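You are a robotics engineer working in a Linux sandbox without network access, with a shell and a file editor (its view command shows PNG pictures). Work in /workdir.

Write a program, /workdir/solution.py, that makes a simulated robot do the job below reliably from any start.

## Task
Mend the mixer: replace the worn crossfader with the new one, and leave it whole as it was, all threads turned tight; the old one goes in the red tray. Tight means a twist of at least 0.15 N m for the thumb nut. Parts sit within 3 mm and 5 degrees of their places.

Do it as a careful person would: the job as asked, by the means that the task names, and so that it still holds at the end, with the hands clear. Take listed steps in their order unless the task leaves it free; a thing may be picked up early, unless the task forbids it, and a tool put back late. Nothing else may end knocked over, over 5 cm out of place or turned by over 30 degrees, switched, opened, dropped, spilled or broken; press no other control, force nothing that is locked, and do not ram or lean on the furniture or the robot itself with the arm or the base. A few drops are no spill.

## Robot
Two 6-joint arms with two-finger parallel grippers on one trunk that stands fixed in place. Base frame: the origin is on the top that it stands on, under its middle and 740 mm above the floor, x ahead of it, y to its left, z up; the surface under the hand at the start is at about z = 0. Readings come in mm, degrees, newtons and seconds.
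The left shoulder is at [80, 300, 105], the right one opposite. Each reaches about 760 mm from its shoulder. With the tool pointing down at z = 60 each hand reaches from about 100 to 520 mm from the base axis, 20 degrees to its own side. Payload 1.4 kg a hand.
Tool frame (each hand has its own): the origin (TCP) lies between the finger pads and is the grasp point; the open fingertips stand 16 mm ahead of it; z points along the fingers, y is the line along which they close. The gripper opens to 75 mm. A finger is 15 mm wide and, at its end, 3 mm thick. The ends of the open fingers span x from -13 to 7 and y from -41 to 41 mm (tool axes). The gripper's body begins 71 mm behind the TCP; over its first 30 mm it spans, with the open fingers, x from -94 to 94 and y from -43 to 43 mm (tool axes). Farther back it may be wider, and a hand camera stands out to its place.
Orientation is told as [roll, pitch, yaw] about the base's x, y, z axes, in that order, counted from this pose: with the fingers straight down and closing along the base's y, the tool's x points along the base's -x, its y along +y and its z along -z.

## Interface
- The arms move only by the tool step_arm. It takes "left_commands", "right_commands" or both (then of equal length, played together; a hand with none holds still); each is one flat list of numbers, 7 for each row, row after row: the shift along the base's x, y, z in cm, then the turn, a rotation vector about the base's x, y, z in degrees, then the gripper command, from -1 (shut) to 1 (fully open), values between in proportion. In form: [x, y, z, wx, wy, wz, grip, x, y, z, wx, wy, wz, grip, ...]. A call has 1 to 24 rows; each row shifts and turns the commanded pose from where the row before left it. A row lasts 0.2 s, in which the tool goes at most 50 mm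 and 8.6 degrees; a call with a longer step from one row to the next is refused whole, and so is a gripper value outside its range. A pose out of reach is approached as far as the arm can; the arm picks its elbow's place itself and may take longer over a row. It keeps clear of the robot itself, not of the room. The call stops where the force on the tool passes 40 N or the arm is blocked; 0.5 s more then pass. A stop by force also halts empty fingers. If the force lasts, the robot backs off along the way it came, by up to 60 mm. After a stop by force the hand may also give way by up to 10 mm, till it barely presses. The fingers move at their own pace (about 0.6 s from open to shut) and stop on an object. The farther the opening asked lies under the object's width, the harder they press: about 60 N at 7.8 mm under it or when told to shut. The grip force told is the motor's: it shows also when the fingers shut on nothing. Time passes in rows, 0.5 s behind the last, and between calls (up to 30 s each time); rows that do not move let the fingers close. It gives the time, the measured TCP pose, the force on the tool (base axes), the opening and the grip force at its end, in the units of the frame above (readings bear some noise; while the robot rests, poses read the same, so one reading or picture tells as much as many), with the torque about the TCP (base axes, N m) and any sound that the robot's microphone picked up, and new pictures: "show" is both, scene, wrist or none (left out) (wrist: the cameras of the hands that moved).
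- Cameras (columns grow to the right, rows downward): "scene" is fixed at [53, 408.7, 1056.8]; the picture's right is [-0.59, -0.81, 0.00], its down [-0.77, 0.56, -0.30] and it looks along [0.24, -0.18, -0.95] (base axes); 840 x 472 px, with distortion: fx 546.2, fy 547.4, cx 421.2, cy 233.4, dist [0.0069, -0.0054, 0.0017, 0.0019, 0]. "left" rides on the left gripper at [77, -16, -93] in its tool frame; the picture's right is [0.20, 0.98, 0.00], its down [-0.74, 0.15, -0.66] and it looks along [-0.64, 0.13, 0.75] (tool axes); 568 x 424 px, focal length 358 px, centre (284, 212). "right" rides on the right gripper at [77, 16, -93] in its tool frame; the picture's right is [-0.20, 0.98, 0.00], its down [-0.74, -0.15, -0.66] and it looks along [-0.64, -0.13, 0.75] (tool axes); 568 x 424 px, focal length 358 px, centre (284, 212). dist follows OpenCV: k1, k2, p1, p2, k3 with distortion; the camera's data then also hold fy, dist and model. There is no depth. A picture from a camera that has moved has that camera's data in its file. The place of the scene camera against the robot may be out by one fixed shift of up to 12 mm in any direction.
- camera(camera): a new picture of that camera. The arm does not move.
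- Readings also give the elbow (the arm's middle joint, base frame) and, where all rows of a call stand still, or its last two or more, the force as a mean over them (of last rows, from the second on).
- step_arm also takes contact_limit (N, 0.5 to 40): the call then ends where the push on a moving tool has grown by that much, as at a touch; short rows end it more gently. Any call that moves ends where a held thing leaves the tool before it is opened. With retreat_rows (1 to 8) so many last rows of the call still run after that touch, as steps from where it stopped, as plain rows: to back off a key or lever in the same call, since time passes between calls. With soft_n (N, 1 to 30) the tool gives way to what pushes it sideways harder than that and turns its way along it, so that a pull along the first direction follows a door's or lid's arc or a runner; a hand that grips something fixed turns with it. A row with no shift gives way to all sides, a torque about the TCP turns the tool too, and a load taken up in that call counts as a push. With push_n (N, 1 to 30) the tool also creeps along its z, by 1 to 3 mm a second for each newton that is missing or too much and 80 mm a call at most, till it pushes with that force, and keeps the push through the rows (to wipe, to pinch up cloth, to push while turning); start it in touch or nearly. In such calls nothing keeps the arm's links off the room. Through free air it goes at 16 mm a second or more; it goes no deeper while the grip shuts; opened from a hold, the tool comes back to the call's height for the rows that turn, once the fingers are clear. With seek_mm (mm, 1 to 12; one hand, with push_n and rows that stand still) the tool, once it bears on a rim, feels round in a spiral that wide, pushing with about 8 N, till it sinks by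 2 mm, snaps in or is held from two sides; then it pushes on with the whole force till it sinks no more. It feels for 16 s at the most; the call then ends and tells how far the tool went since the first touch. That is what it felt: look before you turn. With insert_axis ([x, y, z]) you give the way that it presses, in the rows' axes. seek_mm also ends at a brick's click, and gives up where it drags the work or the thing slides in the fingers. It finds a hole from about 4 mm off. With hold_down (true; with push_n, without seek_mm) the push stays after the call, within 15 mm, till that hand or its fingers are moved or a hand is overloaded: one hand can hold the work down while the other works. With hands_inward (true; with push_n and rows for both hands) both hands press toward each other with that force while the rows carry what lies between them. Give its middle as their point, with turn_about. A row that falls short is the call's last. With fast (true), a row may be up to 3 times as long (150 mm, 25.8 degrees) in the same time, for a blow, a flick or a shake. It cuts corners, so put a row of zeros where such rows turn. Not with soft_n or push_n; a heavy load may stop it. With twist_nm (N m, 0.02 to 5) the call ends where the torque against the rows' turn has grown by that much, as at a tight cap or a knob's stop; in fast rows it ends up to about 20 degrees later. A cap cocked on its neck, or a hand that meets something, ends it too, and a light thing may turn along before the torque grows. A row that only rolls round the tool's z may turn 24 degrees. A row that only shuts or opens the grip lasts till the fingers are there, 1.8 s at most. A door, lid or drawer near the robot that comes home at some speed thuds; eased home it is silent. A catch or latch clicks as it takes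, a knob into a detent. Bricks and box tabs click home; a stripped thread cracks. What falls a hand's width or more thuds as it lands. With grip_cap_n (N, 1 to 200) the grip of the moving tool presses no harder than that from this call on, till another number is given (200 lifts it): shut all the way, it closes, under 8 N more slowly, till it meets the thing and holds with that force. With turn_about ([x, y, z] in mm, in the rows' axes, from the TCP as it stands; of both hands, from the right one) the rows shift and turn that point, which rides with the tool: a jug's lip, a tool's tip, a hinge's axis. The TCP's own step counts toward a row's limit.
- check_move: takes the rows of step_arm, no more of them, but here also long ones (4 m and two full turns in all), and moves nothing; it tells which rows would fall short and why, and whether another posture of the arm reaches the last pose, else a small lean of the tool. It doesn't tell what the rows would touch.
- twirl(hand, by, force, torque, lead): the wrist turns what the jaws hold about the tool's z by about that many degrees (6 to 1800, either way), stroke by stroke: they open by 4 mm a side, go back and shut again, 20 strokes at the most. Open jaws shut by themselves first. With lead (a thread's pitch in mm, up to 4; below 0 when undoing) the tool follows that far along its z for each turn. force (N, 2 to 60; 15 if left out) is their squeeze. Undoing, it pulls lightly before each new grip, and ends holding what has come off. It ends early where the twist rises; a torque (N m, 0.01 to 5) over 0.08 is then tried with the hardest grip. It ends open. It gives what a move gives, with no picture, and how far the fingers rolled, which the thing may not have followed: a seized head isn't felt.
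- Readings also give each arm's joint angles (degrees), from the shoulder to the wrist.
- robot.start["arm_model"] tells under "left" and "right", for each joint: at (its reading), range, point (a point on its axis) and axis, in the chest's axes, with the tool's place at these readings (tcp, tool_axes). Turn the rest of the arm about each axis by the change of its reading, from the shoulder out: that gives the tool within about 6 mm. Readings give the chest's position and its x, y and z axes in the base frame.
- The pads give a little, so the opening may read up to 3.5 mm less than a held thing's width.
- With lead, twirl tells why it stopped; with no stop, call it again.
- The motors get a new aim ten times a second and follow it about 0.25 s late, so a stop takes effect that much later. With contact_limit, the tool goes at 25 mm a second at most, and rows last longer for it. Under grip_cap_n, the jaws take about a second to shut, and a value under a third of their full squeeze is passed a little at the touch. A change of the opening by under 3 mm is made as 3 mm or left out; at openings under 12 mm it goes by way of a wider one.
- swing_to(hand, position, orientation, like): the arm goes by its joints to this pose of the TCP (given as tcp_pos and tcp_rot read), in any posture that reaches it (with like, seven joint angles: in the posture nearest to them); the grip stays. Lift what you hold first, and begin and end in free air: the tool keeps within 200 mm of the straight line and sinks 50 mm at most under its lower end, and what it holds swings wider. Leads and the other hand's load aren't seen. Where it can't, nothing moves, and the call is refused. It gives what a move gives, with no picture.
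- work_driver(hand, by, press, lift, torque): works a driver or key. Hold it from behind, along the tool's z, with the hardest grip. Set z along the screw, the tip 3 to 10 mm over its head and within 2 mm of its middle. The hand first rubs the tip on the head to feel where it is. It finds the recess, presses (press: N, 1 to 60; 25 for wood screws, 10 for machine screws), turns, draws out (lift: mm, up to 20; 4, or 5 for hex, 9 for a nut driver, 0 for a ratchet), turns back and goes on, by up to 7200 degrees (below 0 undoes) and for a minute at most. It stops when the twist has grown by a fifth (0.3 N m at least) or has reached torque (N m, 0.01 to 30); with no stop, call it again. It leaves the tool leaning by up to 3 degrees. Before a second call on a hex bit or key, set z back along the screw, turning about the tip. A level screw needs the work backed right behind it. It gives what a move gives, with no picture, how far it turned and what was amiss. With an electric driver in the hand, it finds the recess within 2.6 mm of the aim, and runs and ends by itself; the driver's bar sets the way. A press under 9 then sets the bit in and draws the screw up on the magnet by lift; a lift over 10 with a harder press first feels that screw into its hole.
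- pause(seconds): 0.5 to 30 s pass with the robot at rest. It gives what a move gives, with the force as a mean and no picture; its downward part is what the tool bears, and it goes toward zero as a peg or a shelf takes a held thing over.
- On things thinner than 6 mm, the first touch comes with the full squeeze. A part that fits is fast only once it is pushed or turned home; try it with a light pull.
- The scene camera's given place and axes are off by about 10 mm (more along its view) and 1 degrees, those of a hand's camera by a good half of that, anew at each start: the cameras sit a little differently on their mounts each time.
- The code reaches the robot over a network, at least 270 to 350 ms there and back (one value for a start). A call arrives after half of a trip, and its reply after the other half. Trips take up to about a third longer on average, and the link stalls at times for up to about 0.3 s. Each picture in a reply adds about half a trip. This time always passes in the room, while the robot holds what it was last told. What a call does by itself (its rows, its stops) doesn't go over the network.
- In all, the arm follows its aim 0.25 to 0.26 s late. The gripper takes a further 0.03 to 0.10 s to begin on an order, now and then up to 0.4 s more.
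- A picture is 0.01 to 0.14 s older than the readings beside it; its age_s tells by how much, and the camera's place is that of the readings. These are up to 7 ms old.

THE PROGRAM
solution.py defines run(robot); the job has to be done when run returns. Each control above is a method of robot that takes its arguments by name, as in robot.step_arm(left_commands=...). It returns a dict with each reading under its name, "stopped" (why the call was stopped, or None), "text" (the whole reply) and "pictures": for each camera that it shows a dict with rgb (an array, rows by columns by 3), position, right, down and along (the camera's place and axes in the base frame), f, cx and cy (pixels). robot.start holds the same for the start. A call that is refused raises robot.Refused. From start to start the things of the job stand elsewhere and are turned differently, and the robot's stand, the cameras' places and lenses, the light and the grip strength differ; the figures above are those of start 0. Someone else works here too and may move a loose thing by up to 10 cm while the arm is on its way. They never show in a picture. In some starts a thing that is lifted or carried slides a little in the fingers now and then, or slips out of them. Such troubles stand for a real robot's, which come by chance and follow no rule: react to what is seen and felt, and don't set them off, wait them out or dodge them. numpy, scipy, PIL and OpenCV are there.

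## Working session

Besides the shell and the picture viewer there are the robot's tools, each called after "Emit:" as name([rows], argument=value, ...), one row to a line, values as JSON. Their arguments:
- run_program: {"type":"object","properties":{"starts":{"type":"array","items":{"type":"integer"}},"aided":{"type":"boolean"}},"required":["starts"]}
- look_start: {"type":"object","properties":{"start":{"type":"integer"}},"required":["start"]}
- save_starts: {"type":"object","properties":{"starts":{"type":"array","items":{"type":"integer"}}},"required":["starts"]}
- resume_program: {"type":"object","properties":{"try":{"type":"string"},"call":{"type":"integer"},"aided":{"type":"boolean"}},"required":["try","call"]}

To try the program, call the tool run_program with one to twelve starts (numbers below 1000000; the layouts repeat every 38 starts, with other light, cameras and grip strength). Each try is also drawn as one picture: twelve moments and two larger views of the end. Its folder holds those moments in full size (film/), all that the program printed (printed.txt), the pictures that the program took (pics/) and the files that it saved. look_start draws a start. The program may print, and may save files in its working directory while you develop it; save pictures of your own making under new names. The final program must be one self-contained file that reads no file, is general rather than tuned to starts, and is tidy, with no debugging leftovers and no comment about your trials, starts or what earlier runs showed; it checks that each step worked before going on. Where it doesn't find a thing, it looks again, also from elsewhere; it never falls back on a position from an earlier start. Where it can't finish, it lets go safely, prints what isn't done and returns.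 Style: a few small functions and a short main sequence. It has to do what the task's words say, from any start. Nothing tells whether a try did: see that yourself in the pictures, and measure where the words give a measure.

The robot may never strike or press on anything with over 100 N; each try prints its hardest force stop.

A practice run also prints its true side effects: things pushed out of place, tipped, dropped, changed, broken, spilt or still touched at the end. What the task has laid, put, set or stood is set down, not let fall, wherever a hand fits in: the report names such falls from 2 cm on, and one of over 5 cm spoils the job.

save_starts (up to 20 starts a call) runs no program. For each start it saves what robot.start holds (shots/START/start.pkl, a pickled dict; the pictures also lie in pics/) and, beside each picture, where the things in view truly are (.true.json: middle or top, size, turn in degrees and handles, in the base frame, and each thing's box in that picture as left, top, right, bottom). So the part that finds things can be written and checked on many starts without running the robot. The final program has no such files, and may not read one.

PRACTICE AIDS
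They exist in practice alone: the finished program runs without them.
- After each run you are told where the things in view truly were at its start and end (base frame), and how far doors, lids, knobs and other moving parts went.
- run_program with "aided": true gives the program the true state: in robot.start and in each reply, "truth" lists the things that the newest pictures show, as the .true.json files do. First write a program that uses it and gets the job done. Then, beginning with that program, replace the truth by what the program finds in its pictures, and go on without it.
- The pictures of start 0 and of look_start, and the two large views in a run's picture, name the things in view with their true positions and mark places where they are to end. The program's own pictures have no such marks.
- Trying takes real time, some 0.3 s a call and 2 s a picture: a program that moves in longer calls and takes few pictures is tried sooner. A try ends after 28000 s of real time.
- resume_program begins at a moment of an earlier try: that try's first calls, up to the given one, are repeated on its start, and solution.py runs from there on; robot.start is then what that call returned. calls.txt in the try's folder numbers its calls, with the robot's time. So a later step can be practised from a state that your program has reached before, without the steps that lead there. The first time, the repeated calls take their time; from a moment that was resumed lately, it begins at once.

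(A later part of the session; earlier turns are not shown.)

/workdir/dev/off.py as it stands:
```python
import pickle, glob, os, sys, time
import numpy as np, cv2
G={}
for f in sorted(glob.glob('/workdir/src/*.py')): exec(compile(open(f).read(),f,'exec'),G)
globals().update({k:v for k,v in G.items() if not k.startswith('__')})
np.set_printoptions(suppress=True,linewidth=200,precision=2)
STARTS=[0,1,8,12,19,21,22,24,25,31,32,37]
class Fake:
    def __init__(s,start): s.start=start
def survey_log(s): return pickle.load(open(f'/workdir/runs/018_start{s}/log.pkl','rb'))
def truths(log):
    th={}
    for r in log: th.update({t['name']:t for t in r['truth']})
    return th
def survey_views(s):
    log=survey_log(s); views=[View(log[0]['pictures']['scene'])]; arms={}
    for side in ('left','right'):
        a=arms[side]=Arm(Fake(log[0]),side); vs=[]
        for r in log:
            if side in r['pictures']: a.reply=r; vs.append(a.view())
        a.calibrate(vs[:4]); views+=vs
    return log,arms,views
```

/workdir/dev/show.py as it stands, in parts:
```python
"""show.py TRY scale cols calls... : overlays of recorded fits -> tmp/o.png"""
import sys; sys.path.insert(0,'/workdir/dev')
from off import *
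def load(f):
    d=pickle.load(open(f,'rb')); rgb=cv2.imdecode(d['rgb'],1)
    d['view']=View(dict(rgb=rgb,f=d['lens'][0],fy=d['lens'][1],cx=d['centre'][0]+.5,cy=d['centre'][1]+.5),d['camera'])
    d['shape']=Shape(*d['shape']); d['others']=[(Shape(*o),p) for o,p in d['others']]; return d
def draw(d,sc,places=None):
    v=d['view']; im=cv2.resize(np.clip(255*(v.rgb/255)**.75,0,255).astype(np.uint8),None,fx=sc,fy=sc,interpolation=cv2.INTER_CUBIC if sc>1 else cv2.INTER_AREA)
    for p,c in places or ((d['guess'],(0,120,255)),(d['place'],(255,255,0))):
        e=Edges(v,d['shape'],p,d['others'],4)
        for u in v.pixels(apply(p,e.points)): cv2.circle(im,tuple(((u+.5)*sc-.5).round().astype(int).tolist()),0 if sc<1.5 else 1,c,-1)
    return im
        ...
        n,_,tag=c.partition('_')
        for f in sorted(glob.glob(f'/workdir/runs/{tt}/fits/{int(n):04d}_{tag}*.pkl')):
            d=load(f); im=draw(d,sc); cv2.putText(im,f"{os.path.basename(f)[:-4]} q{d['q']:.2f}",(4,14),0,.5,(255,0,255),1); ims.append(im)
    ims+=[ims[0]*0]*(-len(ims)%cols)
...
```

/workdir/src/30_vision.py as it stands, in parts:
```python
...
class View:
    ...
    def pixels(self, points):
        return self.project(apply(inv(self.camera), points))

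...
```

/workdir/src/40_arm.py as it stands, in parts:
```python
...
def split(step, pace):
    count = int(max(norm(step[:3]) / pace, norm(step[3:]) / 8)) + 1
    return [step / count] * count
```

Emit:
run_program(starts=[0,1,12,24,31,37], aided=true)

```text
start 0: the program ran to its end; ended at 1439 s after 427 calls; force stops 0; side effects: none; picture: runs/021_start0/film.png
truly, at the start (base frame, mm): scratch mixer middle [370.0, 19.0, 38.0], turned -159.0 degrees; face plate middle [343.0, 90.0, 69.0], turned -159.0 degrees; thumb nut middle [407.0, 163.0, 69.0], turned -159.0 degrees; black fader cap middle [390.0, 68.0, 72.0], turned -159.0 degrees; thumb nut middle [247.0, 104.0, 69.0], turned -159.0 degrees; black fader cap middle [323.0, 42.0, 72.0], turned -159.0 degrees; red fader cap middle [332.0, 120.0, 72.0], turned -159.0 degrees; worn crossfader middle [332.0, 120.0, 54.0], turned -159.0 degrees; scrap tray top [396.0, 368.0, 4.0], turned -51.0 degrees; cable tie tub middle [460.0, -346.0, 56.0], turned -135.0 degrees; red tray middle [396.0, 368.0, 13.0], turned -51.0 degrees; jack packet middle [368.0, -424.0, 20.0], turned -128.0 degrees; contact cleaner tin middle [283.0, -509.0, 70.0], turned -135.0 degrees; leaflet middle [716.0, 250.0, 133.0], turned -120.0 degrees
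truly, at the end (base frame, mm): scratch mixer middle [381.0, 46.0, 38.0], turned -166.0 degrees; face plate middle [362.0, 119.0, 69.0], turned -166.0 degrees; new crossfader middle [355.0, 150.0, 54.0], turned -166.0 degrees; thumb nut middle [243.0, 360.0, 8.0], turned 134.0 degrees; black fader cap middle [339.0, 263.0, 9.0], turned -75.0 degrees; thumb nut middle [340.0, 504.0, 8.0], turned 117.0 degrees; black fader cap middle [219.0, 219.0, 9.0], turned -165.0 degrees; red fader cap middle [261.0, 440.0, 9.0], turned -15.0 degrees; worn crossfader middle [395.0, 369.0, 23.0], turned 130.0 degrees; scrap tray top [396.0, 368.0, 4.0], turned -51.0 degrees; contact cleaner tin middle [283.0, -509.0, 70.0], turned -135.0 degrees; jack packet middle [368.0, -424.0, 20.0], turned -128.0 degrees; red tray middle [396.0, 368.0, 13.0], turned -51.0 degrees; cable tie tub middle [460.0, -346.0, 56.0], turned -135.0 degrees
unscrew left nut: the fingers lost the left nut; trying again
unscrew right nut: the fingers lost the right nut; trying again
unscrew right nut: the right nut is not where it was; trying again
screw_on left nut: the left nut does not go onto its seat; trying again
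screw_on left nut: the left nut does not go onto its seat; trying again
screw_on left nut: the left nut does not go onto its seat; trying again
Not done: the left nut does not go onto its seat.

start 1: the program ran to its end; ended at 306 s after 67 calls; force stops 0; side effects: none; picture: runs/021_start1/film.png
truly, at the start (base frame, mm): scratch mixer middle [295.0, 89.0, 38.0], turned -139.0 degrees; face plate middle [246.0, 145.0, 69.0], turned -139.0 degrees; new crossfader middle [125.0, -33.0, 10.0], turned -70.0 degrees; black fader cap middle [297.0, 141.0, 72.0], turned -139.0 degrees; thumb nut middle [151.0, 125.0, 69.0], turned -139.0 degrees; black fader cap middle [243.0, 94.0, 72.0], turned -139.0 degrees; red fader cap middle [225.0, 169.0, 72.0], turned -139.0 degrees; scrap tray top [395.0, 347.0, 4.0], turned 151.0 degrees; red tray middle [395.0, 347.0, 13.0], turned 151.0 degrees; cable tie tub middle [389.0, -346.0, 56.0], turned -135.0 degrees; jack packet middle [297.0, -424.0, 20.0], turned -128.0 degrees; leaflet middle [718.0, 267.0, 133.0], turned -156.0 degrees; contact cleaner tin middle [212.0, -509.0, 70.0], turned -135.0 degrees
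truly, at the end (base frame, mm): scratch mixer middle [295.0, 89.0, 38.0], turned -139.0 degrees; face plate middle [246.0, 145.0, 69.0], turned -139.0 degrees; new crossfader middle [-44.0, 153.0, 10.0], turned -117.0 degrees; thumb nut middle [279.0, 237.0, 69.0], turned -139.0 degrees; black fader cap middle [297.0, 141.0, 72.0], turned -139.0 degrees; thumb nut middle [151.0, 125.0, 69.0], turned -139.0 degrees; black fader cap middle [243.0, 94.0, 72.0], turned -139.0 degrees; red fader cap middle [225.0, 169.0, 72.0], turned -139.0 degrees; worn crossfader middle [225.0, 169.0, 54.0], turned -139.0 degrees; scrap tray top [395.0, 347.0, 4.0], turned 151.0 degrees; jack packet middle [297.0, -424.0, 20.0], turned -128.0 degrees; contact cleaner tin middle [212.0, -509.0, 70.0], turned -135.0 degrees; cable tie tub middle [389.0, -346.0, 56.0], turned -135.0 degrees; red tray middle [395.0, 347.0, 13.0], turned 151.0 degrees
stand_up new crossfader: there is no way to move the new crossfader; trying again
stand_up new crossfader: there is no way to move the new crossfader; trying again
stand_up new crossfader: there is no way to move the new crossfader; trying again
Not done: there is no way to move the new crossfader.

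start 12: the program ran to its end; ended at 672 s after 205 calls; force stops 1, the hardest at 40 N; side effects: none; picture: runs/021_start12/film.png
truly, at the start (base frame, mm): scratch mixer middle [341.0, 231.0, 38.0], turned -129.0 degrees; face plate middle [283.0, 278.0, 69.0], turned -129.0 degrees; thumb nut middle [300.0, 374.0, 69.0], turned -129.0 degrees; black fader cap middle [334.0, 283.0, 72.0], turned -129.0 degrees; thumb nut middle [193.0, 241.0, 69.0], turned -129.0 degrees; black fader cap middle [289.0, 227.0, 72.0], turned -129.0 degrees; red fader cap middle [258.0, 298.0, 72.0], turned -129.0 degrees; worn crossfader middle [258.0, 298.0, 54.0], turned -129.0 degrees; scrap tray top [518.0, 388.0, 4.0], turned -143.0 degrees; cable tie tub middle [460.0, -346.0, 56.0], turned -135.0 degrees; jack packet middle [368.0, -424.0, 20.0], turned -128.0 degrees; red tray middle [518.0, 388.0, 13.0], turned -143.0 degrees; contact cleaner tin middle [283.0, -509.0, 70.0], turned -135.0 degrees; leaflet middle [796.0, 317.0, 133.0], turned -153.0 degrees
truly, at the end (base frame, mm): scratch mixer middle [256.0, 168.0, 38.0], turned -167.0 degrees; face plate middle [239.0, 240.0, 69.0], turned -167.0 degrees; new crossfader middle [386.0, 518.0, 19.0], turned 105.0 degrees; thumb nut middle [312.0, 305.0, 72.0], turned -24.0 degrees; black fader cap middle [227.0, 434.0, 9.0], turned -46.0 degrees; thumb nut middle [146.0, 267.0, 69.0], turned -110.0 degrees; black fader cap middle [285.0, 475.0, 9.0], turned -60.0 degrees; red fader cap middle [-15.0, 116.0, 9.0], turned 90.0 degrees; worn crossfader middle [233.0, 272.0, 54.0], turned -167.0 degrees; scrap tray top [518.0, 388.0, 4.0], turned -143.0 degrees; contact cleaner tin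 middle [283.0, -509.0, 70.0], turned -135.0 degrees; jack packet middle [368.0, -424.0, 20.0], turned -128.0 degrees; cable tie tub middle [460.0, -346.0, 56.0], turned -135.0 degrees; red tray middle [518.0, 388.0, 13.0], turned -143.0 degrees
pull_off red cap: there is nothing under the red cap; trying again
unscrew left nut: the fingers lost the left nut; trying again
unscrew left nut: the left nut is not where it was; trying again
unscrew left nut: stopped in row 9 (left hand): the force on the tool passed its limit at 40 N (the readings are from after the stop); the commanded pose is now the measured one; trying again
Not done: the fingers lost the left nut.

start 24: the program ran to its end; ended at 574 s after 190 calls; force stops 1, the hardest at 40 N; side effects: scratch plate is still touched; picture: runs/021_start24/film.png
truly, at the start (base frame, mm): scratch mixer middle [408.0, -188.0, 38.0], turned -38.0 degrees; face plate middle [363.0, -247.0, 69.0], turned -38.0 degrees; new crossfader middle [483.0, -421.0, 10.0], turned -36.0 degrees; thumb nut middle [267.0, -233.0, 69.0], turned -38.0 degrees; black fader cap middle [357.0, -196.0, 72.0], turned -38.0 degrees; thumb nut middle [401.0, -336.0, 69.0], turned -38.0 degrees; black fader cap middle [414.0, -240.0, 72.0], turned -38.0 degrees; red fader cap middle [343.0, -273.0, 72.0], turned -38.0 degrees; worn crossfader middle [343.0, -273.0, 54.0], turned -38.0 degrees; scrap tray top [243.0, 17.0, 4.0], turned -68.0 degrees; leaflet middle [466.0, 242.0, 133.0], turned -47.0 degrees; red tray middle [243.0, 17.0, 13.0], turned -68.0 degrees
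truly, at the end (base frame, mm): scratch mixer middle [406.0, -187.0, 38.0], turned -38.0 degrees; face plate middle [359.0, -246.0, 69.0], turned -38.0 degrees; new crossfader middle [133.0, -107.0, 19.0], turned 104.0 degrees; thumb nut middle [264.0, -230.0, 73.0], turned 100.0 degrees; black fader cap middle [217.0, -132.0, 9.0], turned 63.0 degrees; black fader cap middle [110.0, -8.0, 9.0], turned 17.0 degrees; worn crossfader middle [340.0, -271.0, 54.0], turned -38.0 degrees; scrap tray top [243.0, 17.0, 4.0], turned -68.0 degrees; red tray middle [243.0, 17.0, 13.0], turned -68.0 degrees; leaflet middle [466.0, 242.0, 133.0], turned -47.0 degrees
unscrew left nut: stopped in row 1 (right hand): the force on the tool passed its limit at 40 N (the readings are from after the stop); the commanded pose is now the measured one; trying again
unscrew left nut: stopped in row 10 (right hand): the held thing left the tool; the commanded pose is now the measured one; trying again
unscrew left nut: the fingers do not get around the left nut; trying again
Not done: the fingers do not get around the left nut.

start 31: the program ran to its end; ended at 191 s after 44 calls; force stops 0; side effects: none; picture: runs/021_start31/film.png
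truly, at the start (base frame, mm): scratch mixer middle [240.0, 23.0, 38.0], turned 172.0 degrees; face plate middle [249.0, 97.0, 69.0], turned 172.0 degrees; new crossfader middle [25.0, -137.0, 10.0], turned 107.0 degrees; thumb nut middle [340.0, 133.0, 69.0], turned 172.0 degrees; black fader cap middle [280.0, 56.0, 72.0], turned 172.0 degrees; thumb nut middle [171.0, 155.0, 69.0], turned 172.0 degrees; black fader cap middle [209.0, 65.0, 72.0], turned 172.0 degrees; red fader cap middle [254.0, 129.0, 72.0], turned 172.0 degrees; scrap tray top [482.0, 111.0, 4.0], turned -162.0 degrees; red tray middle [482.0, 111.0, 13.0], turned -162.0 degrees; leaflet middle [611.0, -208.0, 133.0], turned 166.0 degrees
truly, at the end (base frame, mm): scratch mixer middle [240.0, 23.0, 38.0], turned 172.0 degrees; face plate middle [249.0, 97.0, 69.0], turned 172.0 degrees; new crossfader middle [75.0, -91.0, 10.0], turned 110.0 degrees; thumb nut middle [340.0, 133.0, 69.0], turned 172.0 degrees; black fader cap middle [280.0, 56.0, 72.0], turned 172.0 degrees; thumb nut middle [171.0, 155.0, 69.0], turned 172.0 degrees; black fader cap middle [209.0, 65.0, 72.0], turned 172.0 degrees; red fader cap middle [254.0, 129.0, 72.0], turned 172.0 degrees; scrap tray top [482.0, 111.0, 4.0], turned -162.0 degrees; cable tie tub middle [-70.0, -420.0, 56.0], turned 180.0 degrees; red tray middle [482.0, 111.0, 13.0], turned -162.0 degrees; jack packet middle [-190.0, -410.0, 20.0], turned -173.0 degrees
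stand_up new crossfader: the new crossfader is not where it was; trying again
stand_up new crossfader: the new crossfader is not where it was; trying again
stand_up new crossfader: stopped in row 4 (left hand): the arm was blocked (arm near the other arm); the commanded pose is now the measured one; trying again
Not done: stopped in row 4 (left hand): the arm was blocked (arm near the other arm); the commanded pose is now the measured one.

start 37: the program ran to its end; ended at 2009 s after 576 calls; force stops 0; side effects: scratch cap1 on the floor; picture: runs/021_start37/film.png
truly, at the start (base frame, mm): scratch mixer middle [368.0, -209.0, 38.0], turned 128.0 degrees; face plate middle [427.0, -163.0, 69.0], turned 128.0 degrees; new crossfader middle [-9.0, -195.0, 10.0], turned -117.0 degrees; thumb nut middle [516.0, -202.0, 69.0], turned 128.0 degrees; black fader cap middle [420.0, -214.0, 72.0], turned 128.0 degrees; thumb nut middle [412.0, -67.0, 69.0], turned 128.0 degrees; black fader cap middle [376.0, -157.0, 72.0], turned 128.0 degrees; red fader cap middle [452.0, -144.0, 72.0], turned 128.0 degrees; worn crossfader middle [452.0, -144.0, 54.0], turned 128.0 degrees; scrap tray top [417.0, -571.0, 4.0], turned 157.0 degrees; red tray middle [417.0, -571.0, 13.0], turned 157.0 degrees
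truly, at the end (base frame, mm): scratch mixer middle [594.0, -357.0, 38.0], turned -100.0 degrees; face plate middle [521.0, -344.0, 69.0], turned -100.0 degrees; new crossfader middle [488.0, -339.0, 54.0], turned -100.0 degrees; thumb nut middle [488.0, -252.0, 69.0], turned -6.0 degrees; black fader cap middle [283.0, -50.0, 9.0], turned 30.0 degrees; thumb nut middle [244.0, -109.0, 8.0], turned -43.0 degrees; black fader cap middle [1063.0, -481.0, -733.0], turned 165.0 degrees; worn crossfader middle [440.0, -596.0, 23.0], turned 160.0 degrees; scrap tray top [426.0, -589.0, 4.0], turned 160.0 degrees; red tray middle [426.0, -589.0, 13.0], turned 160.0 degrees
unscrew left nut: the fingers lost the left nut; trying again
unscrew left nut: the fingers lost the left nut; trying again
unscrew left nut: stopped in row 13 (right hand): the held thing left the tool; the commanded pose is now the measured one; trying again
unscrew right nut: stopped in row 9 (right hand): the held thing left the tool; the commanded pose is now the measured one; trying again
unscrew right nut: the fingers lost the right nut; trying again
screw_on left nut: the left nut is not where it was; trying again
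screw_on left nut: the left nut is not where it was; trying again
screw_on left nut: the fingers missed the left nut; trying again
screw_on right nut: the right nut does not go onto its seat; trying again
screw_on right nut: the right nut does not go onto its seat; trying again
screw_on right nut: the right nut does not go onto its seat; trying again
Not done: the right nut does not go onto its seat.
```

```bash
cd /workdir && cat > dev/lg.sh <<'E'
#!/bin/sh
# lg.sh TRY from to [grep -v pattern]
awk -F'[][|]' -v a=$2 -v b=$3 '$2>=a && $2<=b' runs/$1/log.txt | sed -e 's/  */ /g; s/\[ /[/g; s/ \]/]/g; s/|[0-9]*\] \./]/; s/{"side.*//; s/; the commanded.*//; s/.grip_cap_n.: /cap/' | cut -c1-${W:-190}
E
chmod +x dev/lg.sh; grep "STEP\|PRINT" runs/021_start0/log.txt | cut -c1-60 | tr '\n' ';'; echo; a=$(grep "STEP 4" runs/021_start0/log.txt | cut -d'|' -f1 | tr -d '['); dev/lg.sh 021_start0 $a $((a+62))
```

```text
[18|72] STEP 0 stand_up new crossfader {"side": "left", "tcp;[54|196] STEP 1 pull_off left cap {"side": "left", "tcp": [2;[78|248] STEP 2 pull_off right cap {"side": "left", "tcp": [;[98|296] STEP 3 pull_off red cap {"side": "left", "tcp": [21;[120|352] STEP 4 unscrew left nut {"side": "left", "tcp": [2;[154|506] PRINT unscrew left nut: the fingers lost the left ;[196|645] STEP 5 unscrew right nut {"side": "left", "tcp": [;[232|812] PRINT unscrew right nut: the fingers lost the righ;[238|832] PRINT unscrew right nut: the right nut is not wher;[277|967] STEP 6 lift_off face plate {"side": "left", "tcp":;[300|1028] STEP 7 scrap worn crossfader {"side": "left", "tc;[320|1079] STEP 8 press_on new crossfader {"side": "left", ";[339|1137] STEP 9 lay_on face plate {"side": "left", "tcp": ;[357|1201] STEP 10 screw_on left nut {"side": "left", "tcp":;[375|1271] PRINT screw_on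 left nut: the left nut does not go;[388|1318] PRINT screw_on left nut: the left nut does not go;[401|1365] PRINT screw_on left nut: the left nut does not go;[412|1405] PRINT Not done: the left nut does not go onto its;
[120] l 6 d [0. 0. 50.] [0. -0. -0.] -> [259.6 438.8 63.7] [0. -1.9 75.1] gap 31.5 F [-1.3 0.5 -0.8] Tz 0.0 PIC 
[120|352] track red cap True q=0.52 moved [-1.3 1. -0.1 0.5 0.7 -0.1] merit=0.77 miss [-0.6 1.9 -66.]
[120|352] STEP 4 unscrew left nut 
[120|352] plan left nut w23.4 lean10 to [320. 500. 0.] roll -40->7
[121] l 24 d [146.6 -274.3 78.4] [5.3 -5. -55.] -> [406.2 165.6 143.8] [0. -9.8 20.] gap 41.5 F [3.2 -0.8 1.3] Tz 0.01 
[122] l 4 d [-0.7 -0.1 -0.4] [0.4 0.2 0.2] -> [406.4 165.2 143.4] [0. -9.8 20.3] gap 41.5 F [0.5 0.5 0.] Tz -0.03 PIC 
[122|364] track left nut True q=0.71 moved [0.2 1.4 -3. 0.6 -1.3 -0.1] merit=0.96 miss [1.8 1.6 -86.4]
[123] l 14 d [-5.7 -1.5 -40.2] [0.9 -1.2 -0.] -> [399.9 163.8 103.9] [0.6 -11.2 20.1] gap 41.5 F [-0.2 -0.1 0.1] Tz 0.02 PIC 
[123|368] track left nut True q=0.69 moved [0.2 -1.2 1.1 0.3 0.7 0.3] merit=0.93 miss [8.5 1.8 -45.8]
[124] l 13 d [5.8 0.4 -24.1] [0.1 0.6 0.4] -> [405.8 163.5 79.6] [0.8 -10.7 20.6] gap 41.5 F [0. 0.3 -0.3] Tz 0.02 PIC 
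[124|372] track left nut True q=0.70 moved [-0.2 -0.8 0.2 -0.2 0.7 0.] merit=0.91 miss [2.3 1.3 -21.3]
[125] l 18 d [3.6 3.4 0.5] [1.8 0.8 -135.1] -> [409.9 166.7 78.8] [1.5 -9.4 -114.2] gap 41.5 F [0.5 -1.1 0.9] Tz 0.04 
[126] l 11 d [-0.5 0.2 1.3] [0.9 2. -0.4] -> [409. 167.2 81.7] [-0.7 -9.3 -114.7] gap 41.5 F [0.3 0.3 -0.3] Tz -0.01 PIC 
[126|380] track left nut True q=0.58 moved [-0.8 -0.4 -0.5 -0.5 0.5 -0.5] merit=0.73 miss [-1.7 -2.9 -23.9]
[127] l 11 d [-0.2 -0.5 -2.1] [-0.6 0.5 -0.] -> [408.6 166.9 79.1] [-1. -10. -114.6] gap 41.5 F [0.3 0.1 0.1] Tz -0.01 PIC 
[127|383] track left nut True q=0.57 moved [-0.3 -0.4 -0.1 -0.1 0. -0.] merit=0.72 miss [-1.5 -2.9 -21.4]
[128] l 19 d [-2.8 -3.4 0.9] [1.9 -0. 135.5] -> [406. 163.6 79.4] [0.6 -9.4 20.] gap 22.4 F [0. -0.5 1.] Tz -0.05 {cap200} 
[129] l 19 d [2.8 3.4 -0.5] [1.4 1.3 -135.5] -> [410.9 167.2 78.4] [0.4 -7.4 -114.1] gap 41.3 F [2.9 -2.3 2.2] Tz 0.04 
[130] l 19 d [-2.8 -3.4 0.9] [1.9 -0. 135.5] -> [405.1 163.2 78.] [1.5 -6.2 19.9] gap 23.0 F [-4.5 1.5 0.2] Tz -0.06 {cap200} 
[131] l 19 d [2.8 3.4 -0.5] [1.4 1.3 -135.5] -> [410.7 166. 78.6] [1.4 -4.9 -114.3] gap 41.0 F [1.2 -1. 0.1] Tz 0.02 
[132] l 19 d [-2.8 -3.4 0.9] [1.9 -0. 135.5] -> [405.3 162.8 78.9] [2.2 -3.3 20.] gap 22.5 F [4.1 -1.1 1.6] Tz -0.05 {cap200} 
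[133] l 19 d [2.8 3.4 -0.5] [1.4 1.3 -135.5] -> [410.4 166.5 79.] [2.4 -2.2 -114.5] gap 41.5 F [-0.8 0.3 -1.5] Tz 0.04 
[134] l 19 d [-2.8 -3.4 0.9] [1.9 -0. 135.5] -> [405.5 163.2 78.4] [3.5 -1. 19.8] gap 23.1 F [5.1 -0.9 1.5] Tz -0.01 {cap200} 
[135] l 19 d [2.8 3.4 -0.5] [1.4 1.3 -135.5] -> [409.6 165.9 79.3] [3.3 0.4 -114.5] gap 41.2 F [3.4 -2.1 2.2] Tz 0.03 
[136] l 19 d [-2.8 -3.4 0.9] [1.9 -0. 135.5] -> [406.6 162.9 79.1] [4.2 1.5 19.7] gap 22.8 F [2.8 0.4 0.7] Tz -0.06 {cap200} 
[137] l 19 d [2.8 3.4 -0.5] [1.4 1.3 -135.5] -> [410.6 163.8 80.3] [4.7 3.1 -114.7] gap 41.9 F [-0.1 0.2 0.1] Tz 0.01 
[138] l 19 d [-2.8 -3.4 0.9] [1.9 -0. 135.5] -> [406.6 163.4 79.8] [5.6 4.2 19.5] gap 23.7 F [-3.3 1.7 -1.] Tz -0.01 {cap200} 
[139] l 19 d [2.8 3.4 -0.5] [1.4 1.3 -135.5] -> [411.2 163.1 81.2] [6.4 5.5 -114.7] gap 41.5 F [3.6 -2.4 2.] Tz 0.05 
[140] l 19 d [-2.8 -3.4 0.9] [1.9 -0. 135.5] -> [407.2 164.1 80.6] [6.6 6.6 19.4] gap 23.4 F [-5.1 2.8 0.7] Tz -0.06 {cap200} 
[141] l 19 d [2.8 3.4 -0.5] [1.4 1.3 -135.5] -> [411.4 161.9 81.8] [7.5 8.2 -114.3] gap 41.3 F [0. 0. 0.2] Tz 0.0 
[142] l 19 d [-2.8 -3.4 0.9] [1.9 -0. 135.5] -> [407.7 164.4 81.7] [7.4 7.7 -21.7] gap 24.1 F [6. -3.1 4.8] Tz -0.04 {cap200} 
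[143] l 19 d [2.8 3.4 -0.5] [1.4 1.3 -135.5] -> [407. 161.5 80.7] [6.8 10.5 -146.8] gap 41.0 F [1.3 -1. 0.8] Tz -0.02 
[144] l 19 d [-2.8 -3.4 0.9] [1.9 -0. 135.5] -> [409.1 162.7 82.] [7.3 9.1 -35.3] gap 24.1 F [3.1 -0.7 5.6] Tz -0.05 {cap200} 
[145] l 19 d [2.8 3.4 -0.5] [1.4 1.3 -135.5] -> [404.2 161.9 80.8] [6.2 12.6 -147.9] gap 41.1 F [0.8 -2.4 1.9] Tz 0.03 
[146] l 19 d [-2.8 -3.4 0.9] [1.9 -0. 135.5] -> [410.3 160.4 83.2] [7. 9.9 -44.7] gap 24.1 F [8. -2.8 9.1] Tz -0.11 {cap200} 
[147] l 19 d [2.8 3.4 -0.5] [1.4 1.3 -135.5] -> [400.4 161.6 80.8] [5.8 14.7 -148.5] gap 41.0 F [-0.5 -1.9 1.5] Tz 0.03 
[148] l 19 d [-2.8 -3.4 0.9] [1.9 -0. 135.5] -> [410.8 158.4 83.2] [6.9 11. -53.1] gap 23.4 F [5.7 -3. 7.4] Tz -0.07 {cap200} 
[149] l 19 d [2.8 3.4 -0.5] [1.4 1.3 -135.5] -> [397.6 161.1 80.6] [4.9 16.6 -149.5] gap 41.3 F [-1. -0.2 1.4] Tz 0.04 
[150] l 19 d [-2.8 -3.4 0.9] [1.9 -0. 135.5] -> [411.7 154.9 82.8] [6.7 11.2 -58.4] gap 21.4 F [4.3 -2.6 6.7] Tz -0.12 {cap200} 
[151] l 19 d [2.8 3.4 -0.5] [1.4 1.3 -135.5] -> [395.1 161.5 80.2] [3.9 18.5 -150.5] gap 41.5 F [-0.6 -2.9 3.8] Tz 0.09 
[152] l 19 d [-2.8 -3.4 0.9] [1.9 -0. 135.5] -> [411.2 154.3 83.1] [6.5 12.3 -63.4] gap 21.2 F [4.6 -4.6 7.7] Tz -0.09 {cap200} 
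[153] l 19 d [2.8 3.4 -0.5] [1.4 1.3 -135.5] -> [392.4 162.3 80.2] [3.4 20.3 -151.4] gap 41.1 F [-0.4 -2.4 5.] Tz 0.08 
[154] l 19 d [-2.8 -3.4 0.9] [1.9 -0. 135.5] -> [387.7 167.4 80.8] [2.3 18.5 -65.2] gap 0.0 F [-2.2 -1.9 5.1] Tz -0.04 {cap200} 
[154|506] PRINT unscrew left nut: the fingers lost the left nut; trying again
[155] l 1 d [0. 0. 0.] [0. 0. 0.] -> [387.7 167.4 80.7] [2.3 18.5 -65.3] gap 0.0 F [-1.5 -1.4 4.4] Tz -0.01 
[156] l 1 d [0. 0. 0.] [0. 0. 0.] -> [369. 161.4 82.4] [-2.3 19.5 -65.9] gap 40.7 F [-4.1 -3.1 4.6] Tz -0.11 
[157] l 2 d [0. 0. 0.] [0. 0. -0.] -> [368.9 161.5 82.4] [-2.3 19.5 -65.9] gap 40.7 F [-3.1 -3.7 6.] Tz -0.09 PIC 
[157|510] plan left nut w23.4 lean10 to [480. 260. 0.] roll -40->98
[158] l 24 d [36. 1.4 79.7] [-17. -22.4 84.1] -> [420.8 172.9 148.1] [3. -8.6 20.8] gap 41.1 F [-2.4 0.6 -1.2] Tz 0.0 
[159] l 11 d [-0. -0. -17.3] [-0. -0. -0.] -> [420.6 173.4 130.4] [3.2 -8.6 20.9] gap 41.1 F [-0.6 0.6 -0.5] Tz -0.01 PIC 
[159|524] track left nut True q=0.69 moved [1.4 2.5 -1.2 0.1 -0.8 -0.3] merit=0.94 miss [-12.1 -7. -68.6]
[160] l 13 d [-18.8 -9.7 -22.2] [-2.1 -2.4 -1.6] -> [401. 163.6 108.9] [0.4 -10. 19.8] gap 41.1 F [-2. 0.7 -0.6] Tz 0.01 PIC 
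[160|528] track left nut True q=0.67 moved [0.3 -1.2 1.2 0.3 0.4 0.4] merit=0.93 miss [7.9 1.6 -45.9]
[161] l 13 d [5.4 0.4 -24.1] [0.4 0.3 0.3] -> [407.4 162.7 85.2] [0.8 -10.1 20.] gap 41.1 F [1.2 0.4 -0.2] Tz -0.02 PIC 
[161|531] track left nut True q=0.67 moved [-0.2 -0.7 0.5 0.4 0.4 0.4] merit=0.92 miss [1.3 1.8 -21.7]
[162] l 18 d [2.8 4. 0.1] [1.5 1.6 -134.5] -> [411.1 167.3 83.6] [0.8 -8.3 -114.1] gap 41.1 F [-1.7 1.1 -1.3] Tz 0.03 
[163] l 11 d [-0.9 -0.6 1.7] [-0.1 2.3 -0.4] -> [408.7 166.9 87.1] [-1.4 -9.4 -114.6] gap 41.1 F [-0.5 0.3 -0.1] Tz -0.01 PIC 
[163|539] track left nut True q=0.56 moved [-1.2 -0.4 -0.4 -0.8 0. -0.6] merit=0.74 miss [-1.3 -2.7 -24.]
[164] l 11 d [0.3 -0.3 -2.2] [-0.8 -0.1 -0.1] -> [410.5 166.9 84.3] [-0.9 -10.1 -114.7] gap 41.1 F [0.5 -0.2 0.1] Tz 0.0 PIC 
[164|543] track left nut True q=0.57 moved [0.2 0.6 -0.1 0. 0. 0.1] merit=0.74 miss [-2.8 -2.1 -21.3]
[165] l 11 d [-1.3 0.3 0.4] [0. 0.1 -0.] -> [408. 167.4 84.6] [-1.1 -10.2 -114.6] gap 41.1 F [-0.8 0.7 -0.6] Tz -0.04 PIC 
[165|546] track left nut True q=0.55 moved [-0.4 -0.8 0. -0. 0. -0.1] merit=0.74 miss [-0.7 -3.3 -21.6]
[166] l 19 d [-0.6 -4.7 1.] [1.7 0.7 134.9] -> [406. 163.9 84.8] [0.6 -8.9 19.] gap 22.5 F [-3.1 -0.4 -2.3] Tz -0.08 {cap200} 
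[167] l 19 d [0.6 4.7 -0.6] [0.7 1.7 -134.9] -> [408.9 167.1 86.3] [-1.3 -7.1 -114.2] gap 41.5 F [-0.8 0. -0.9] Tz 0.02 
[168] l 19 d [-0.6 -4.7 1.] [1.7 0.7 134.9] -> [405.3 163.7 86.3] [0.8 -5.9 19.] gap 23.0 F [0.8 -0.7 -0.3] Tz -0.04 {cap200} 
[169] l 19 d [0.6 4.7 -0.6] [0.7 1.7 -134.9] -> [410. 166.3 87.6] [-1. -4.4 -114.5] gap 41.0 F [2.5 -0.2 0.8] Tz 0.07 
[170] l 19 d [-0.6 -4.7 0.8] [1.7 0.7 134.9] -> [405.6 163.8 87.3] [0.4 -3.3 19.4] gap 22.6 F [7.3 -2.8 3.5] Tz -0.07 {cap200} 
[171] l 3 d [0. 0. 14.] [0. 0. 0.] -> [404.6 164.4 88.] [0.9 -2.5 19.8] gap 22.5 F [-5.2 -0.4 -10.1] Tz -0.04 
[172] l 3 d [0. 0. -14.] [0. 0. 0.] -> [405.8 163.9 87.4] [0.5 -2.9 19.9] gap 22.5 F [3.9 -2.7 1.9] Tz -0.04 
[173] l 19 d [0.6 4.7 -0.6] [0.7 1.7 -134.9] -> [409.2 167.6 87.1] [-1.5 -1.8 -114.2] gap 41.5 F [5.8 -1.4 0.5] Tz 0.04 
[174] l 19 d [-0.6 -4.7 0.6] [1.7 0.7 134.9] -> [405.2 163.5 86.4] [0.5 0. 19.2] gap 23.1 F [-1.5 1. 0.1] Tz -0.09 {cap200} 
[175] l 19 d [0.6 4.7 -0.6] [0.7 1.7 -134.9] -> [408.3 167.5 87.3] [-1.7 0.8 -114.1] gap 41.1 F [2.1 -0.8 0.1] Tz 0.01 
[176] l 19 d [-0.6 -4.7 0.6] [1.7 0.7 134.9] -> [405.3 163.7 86.9] [0.4 2.6 19.9] gap 22.6 F [3.3 -1.1 0.3] Tz -0.04 {cap200} 
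[177] l 3 d [0. 0. 14.] [0. 0. 0.] -> [404.1 164.1 87.8] [1. 3.4 19.9] gap 22.6 F [-5.6 1.9 -10.1] Tz -0.01 
[178] l 3 d [0. 0. -14.] [0. 0. 0.] -> [405.6 163.6 86.5] [0.7 3. 20.2] gap 22.5 F [0.7 -0.9 1.4] Tz -0.04 
[179] l 19 d [0.6 4.7 -0.6] [0.7 1.7 -134.9] -> [408.6 167.9 87.4] [-1.8 3.9 -114.4] gap 41.5 F [1.7 -1.8 0.6] Tz 0.01 
[180] l 19 d [-0.6 -4.7 0.6] [1.7 0.7 134.9] -> [405.2 163.5 87.4] [-0.3 5.8 20.1] gap 23.0 F [5.1 -1.5 1.1] Tz 0.02 {cap200} 
[181] l 19 d [0.6 4.7 -0.6] [0.7 1.7 -134.9] -> [409.7 169. 87.8] [-2. 6.3 -114.1] gap 41.0 F [4.1 -2.8 1.4] Tz 0.02 
[182] l 19 d [-0.6 -4.7 0.6] [1.7 0.7 134.9] -> [405.2 163.5 87.3] [-0.4 8.7 20.] gap 22.8 F [3.2 -1.5 -0.1] Tz -0.03 {cap200} 
```

```bash
cd /workdir && dev/lg.sh 021_start0 357 376 | tail -n +3; python3 dev/show.py 021_start0 0.8 3 364 366 368 369
```

```text
[357|1201] plan left nut w23.4 lean20 to [437.9 187.9 62.8] roll 102->-61
[358] l 24 d [195.5 168.8 -44.4] [-18.8 3.4 -29.] -> [478.7 262.9 82.] [-0.7 -19.4 -104.1] gap 41.7 F [-2.3 -0.7 -0.5] Tz -0.05 
[359] l 9 d [3.3 0.4 1.4] [-1.1 -1.3 -0.4] -> [481.3 262.6 80.6] [0.5 -20. -104.9] gap 41.7 F [-0.9 -0.5 0.5] Tz 0.0 PIC 
[359|1210] find left nut 1 (array([478. , 256.8, -2.1]), 24)
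[359|1210] locate left nut at [478. 256.8 -2.1] up [-0. 0. 1.] hd 69 truth [([480.0, 254.0, 8.0], -38.0)]
[360] l 14 d [1.7 7.5 -38.2] [0. 0.6 -5.9] -> [481.7 270.1 42.4] [0. -20.2 -110.6] gap 41.7 F [-0.3 0.3 -0.2] Tz -0.02 PIC 
[360|1214] track left nut True q=0.40 moved [0.4 -0.2 -0.5 -0. 0. -0.] merit=0.84 miss [-3.3 -13.4 -45.]
[361] l 13 d [-1.3 -8.3 -24.] [0. 0.1 -0.] -> [481.3 261.2 18.7] [0. -20.1 -110.7] gap 41.7 F [-0.7 0. 0.] Tz -0.01 PIC 
[361|1218] track left nut True q=0.27 moved [1.2 -0.1 0.4 -0.1 0. 0.] merit=0.95 miss [-1.7 -4.6 -20.9]
[362] l 1 d [0. 0. 0.] [0. 0. 0.] -> [481.3 261.4 18.7] [0. -20.1 -110.7] gap 22.5 F [0. 0. 0.5] Tz 0.03 {cap200} 
[363] l 5 d [0. 0. 45.] [0. -0. -0.] -> [480.8 261.2 58.8] [-0.5 -20.3 -110.5] gap 22.5 F [-1.4 0.4 -0.8] Tz 0.02 
[363|1221] plan left nut w23.4 lean20 to [437.9 187.9 62.8] roll 108->-61
[364] l 24 d [-61.7 -27.6 110.3] [8.9 -2.1 90.9] -> [419.4 234.2 173.9] [4. -7.6 -21.5] gap 22.5 F [-1.8 0.5 -0.7] Tz -0.02 
[365] l 24 d [15.1 -49.7 -35.2] [0.7 -14.3 63.4] -> [433.8 185.5 137.6] [1.3 -20.1 43.2] gap 22.5 F [2.9 -2.8 1.2] Tz 0.03 
[366] l 2 d [-0.2 -0. -0.1] [0.1 0. 0.1] -> [434.1 185.1 137.5] [1.3 -20.1 43.2] gap 22.5 F [1.1 -1.2 1.2] Tz 0.02 PIC 
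[366|1234] inspect left nut q=0.40 moved [2.1 2. -0. -3.2 3.2 0.1]
[366|1234] track left nut True q=0.85 moved [-2.8 2.4 -5.2 1.3 0.4 0.7] merit=0.96 miss [4.6 5. -21.4]
[367] l 12 d [-2.8 -1.3 -20.2] [4.2 -3.2 0.6] -> [431.3 182.7 117.3] [2.2 -25.3 43.4] gap 22.5 F [0.3 0.6 0.4] Tz -0.01 PIC 
[367|1238] track left nut True q=0.77 moved [0.9 -0.9 0.4 -0.2 0. 0.1] merit=0.97 miss [5.8 6.6 -20.7]
[367|1238] inspect left nut q=0.41 moved [2.2 2.2 0.2 -3.4 3.3 0.1]
[368] l 11 d [0. -0.1 -9.6] [0. -0.1 0.1] -> [431.2 183. 108.6] [2. -25.4 43.6] gap 22.5 F [0.1 0.6 -0.9] Tz 0.0 PIC 
[368|1241] track left nut True q=0.78 moved [0.2 -0.2 -0.1 -0.2 -0.1 -0.1] merit=0.92 miss [5.9 6.6 -20.7]
[368|1241] inspect left nut q=0.42 moved [1.2 1. -0.4 -0.9 0.3 -0.1]
[369] l 11 d [0.5 0.4 -10.2] [-2.7 3. 0.2] -> [431.2 183.1 99.3] [2.1 -21.4 43.7] gap 22.5 F [-0.5 0.5 -0.7] Tz 0.03 PIC 
[369|1244] track left nut True q=0.73 moved [-0.3 -0.1 -0. -0.1 -0.1 -0.1] merit=0.91 miss [4.8 5.4 -21.5]
[369|1244] inspect left nut q=0.44 moved [0.7 0.5 -0.7 0.2 -0.7 -0.1]
[370] l 11 d [0.6 0.8 -0.7] [-1.1 0.9 -0.1] -> [431.9 184.8 98.6] [2. -19.9 43.7] gap 22.5 F [0.4 -0.4 -0.2] Tz 0.01 PIC 
[370|1248] track left nut True q=0.72 moved [-0.3 -0.1 0. -0. 0. -0.] merit=0.93 miss [4.3 4.8 -21.7]
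[370|1248] inspect left nut q=0.42 moved [0.1 0.1 -0.3 0. -0.4 -0.1]
[371] l 11 d [0.2 -0.7 -0.4] [0.2 -0.4 -0.1] -> [431.8 183.6 97.3] [1.9 -20.3 43.6] gap 22.5 F [-0.3 0.3 -0.3] Tz 0.0 PIC 
[371|1251] track left nut True q=0.72 moved [0.1 0.1 -0.2 0. -0.1 -0.1] merit=0.92 miss [3.8 4.4 -21.2]
[371|1251] inspect left nut q=0.43 moved [0.3 0.2 -0.5 0.1 -0.6 -0.1]
[372] l 6 d [0. 0. -16.8] [0. 0. 0.] -> [433.3 183.1 94.8] [0.7 -20.9 43.9] gap 22.5 F [1.5 -1.9 7.2] Tz 0.04 
[373] l 24 d [-0. 0. 0.] [0. 0. -0.] -> [433.8 182.8 94.8] [0.7 -21.5 43.5] gap 22.5 F [0. 0.7 6.1] Tz -0.03 
[374] l 24 d [-0. -0. 0.] [0. 0. -0.] -> [434.5 183.1 94.9] [0.7 -21.6 43.6] gap 22.5 F [0.7 -0.4 5.8] Tz -0.02 
[375] l 24 d [-0. 0. 0.] [0. 0. -0.] -> [434.9 183.1 94.9] [0.7 -22. 43.5] gap 22.5 F [2. -0.2 6.6] Tz 0.0 
[375|1271] PRINT screw_on left nut: the left nut does not go onto its seat; trying again
[376] l 1 d [0. 0. 0.] [0. 0. 0.] -> [434.9 183.1 94.9] [0.7 -22. 43.5] gap 22.5 F [0.1 0.3 6.8] Tz -0.04 
```

View /workdir/tmp/o.png

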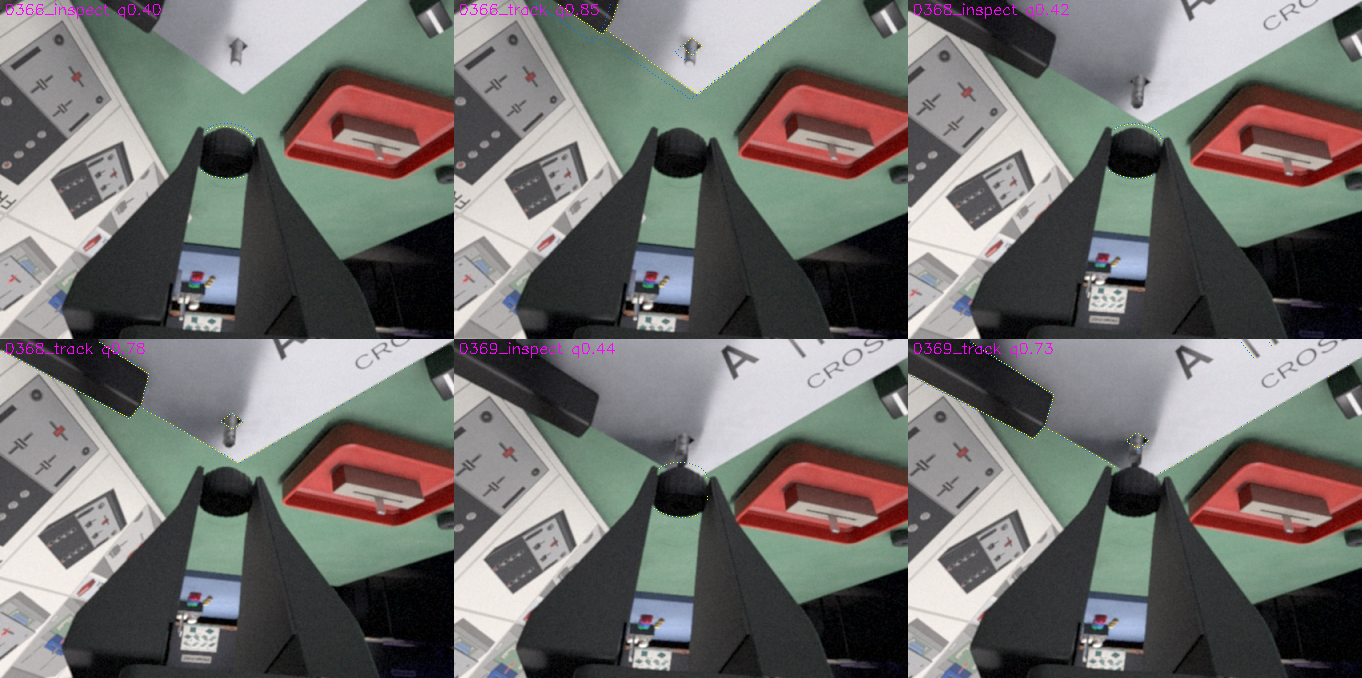

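```bash
cd /workdir && cat > dev/zoom.py <<'E'
"""zoom.py scale cols half TRY:call_tag ... : crops around the fitted thing's origin"""
import sys; sys.path.insert(0,'/workdir/dev')
from show import *
sc,cols,half=float(sys.argv[1]),int(sys.argv[2]),int(sys.argv[3]); ims=[]
for c in sys.argv[4:]:
    tt,c=c.split(':'); n,_,tag=c.partition('_')
    for f in sorted(glob.glob(f'/workdir/runs/{tt}/fits/{int(n):04d}_{tag}*.pkl')):
        d=load(f); d['view'].rgb=255*(d['view'].rgb/255)**.7; im=draw(d,sc,[(d['place'],(255,255,0))]); u=np.clip(d['view'].pixels(d['place'][:3,3]),half,d['view'].size-half)*sc
        x,y,h=int(u[0]),int(u[1]),int(half*sc); im=im[y-h:y+h,x-h:x+h].copy(); cv2.putText(im,f"{os.path.basename(f)[:-4]} q{d['q']:.2f}",(4,14),0,.5,(255,0,255),1); ims.append(im)
ims+=[ims[0]*0]*(-len(ims)%cols)
cv2.imwrite('/workdir/tmp/o.png',np.vstack([np.hstack(ims[i:i+cols]) for i in range(0,len(ims),cols)])[...,::-1])
E
python3 dev/zoom.py 3 3 75 021_start0:361 021_start0:366_i 021_start0:371 021_start0:124 021_start0:127; grep -n "nut" dev/e11.py dev/e12.py | head -20
```

```text
dev/e11.py:12:    N=nut2(); x.S=N; x.M=pose(299,472,0,yaw=30)
dev/e11.py:28:        print(len(LOG)-1,round(q,2),round(q2,2),to_twist(inv(x.M@seat)@T).round(1),'H',to_twist(G@H).round(1)); rel(x,'thumb nut')
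dev/e11.py:29:    a.by([0,0,-16],mm=2,tag='down',show='wrist'); rel(x,'thumb nut')
dev/e11.py:30:    a.by([0,0,0,0,0,-170],deg=8,tag='turn',show='wrist'); rel(x,'thumb nut')
dev/e11.py:31:    x.shut(gap(38),tag='open',show='wrist'); rel(x,'thumb nut')
dev/e11.py:36:        a.grip=-1; r=a.play([np.zeros(6)]+arc(A,B,-170,21,0),tag='turn',twist_nm=.25,show='wrist' if i%4==3 else None); rel(x,'thumb nut') if i%4==3 else 0
dev/e11.py:39:    a.by([0,0,0],n=2,show='wrist'); rel(x,'thumb nut')
dev/e12.py:11:    x.S=deck()+plate2()+nut2().at(pose(-85,-122,67))
dev/e12.py:18:        a.grip=-1; r=a.play([np.zeros(6)]+arc(A,B,-170,21,0),tag='turn',twist_nm=.25,show='wrist' if i%4==3 else 'none'); rel(x,'thumb nut') if i%4==3 else 0
dev/e12.py:21:    a.by([0,0,0],n=2,show='wrist'); rel(x,'thumb nut')
dev/e12.py:22:    for i in range(6): a.by([0,0,0,0,0,-5],deg=2,tag='more',show='wrist'); rel(x,'thumb nut')
```

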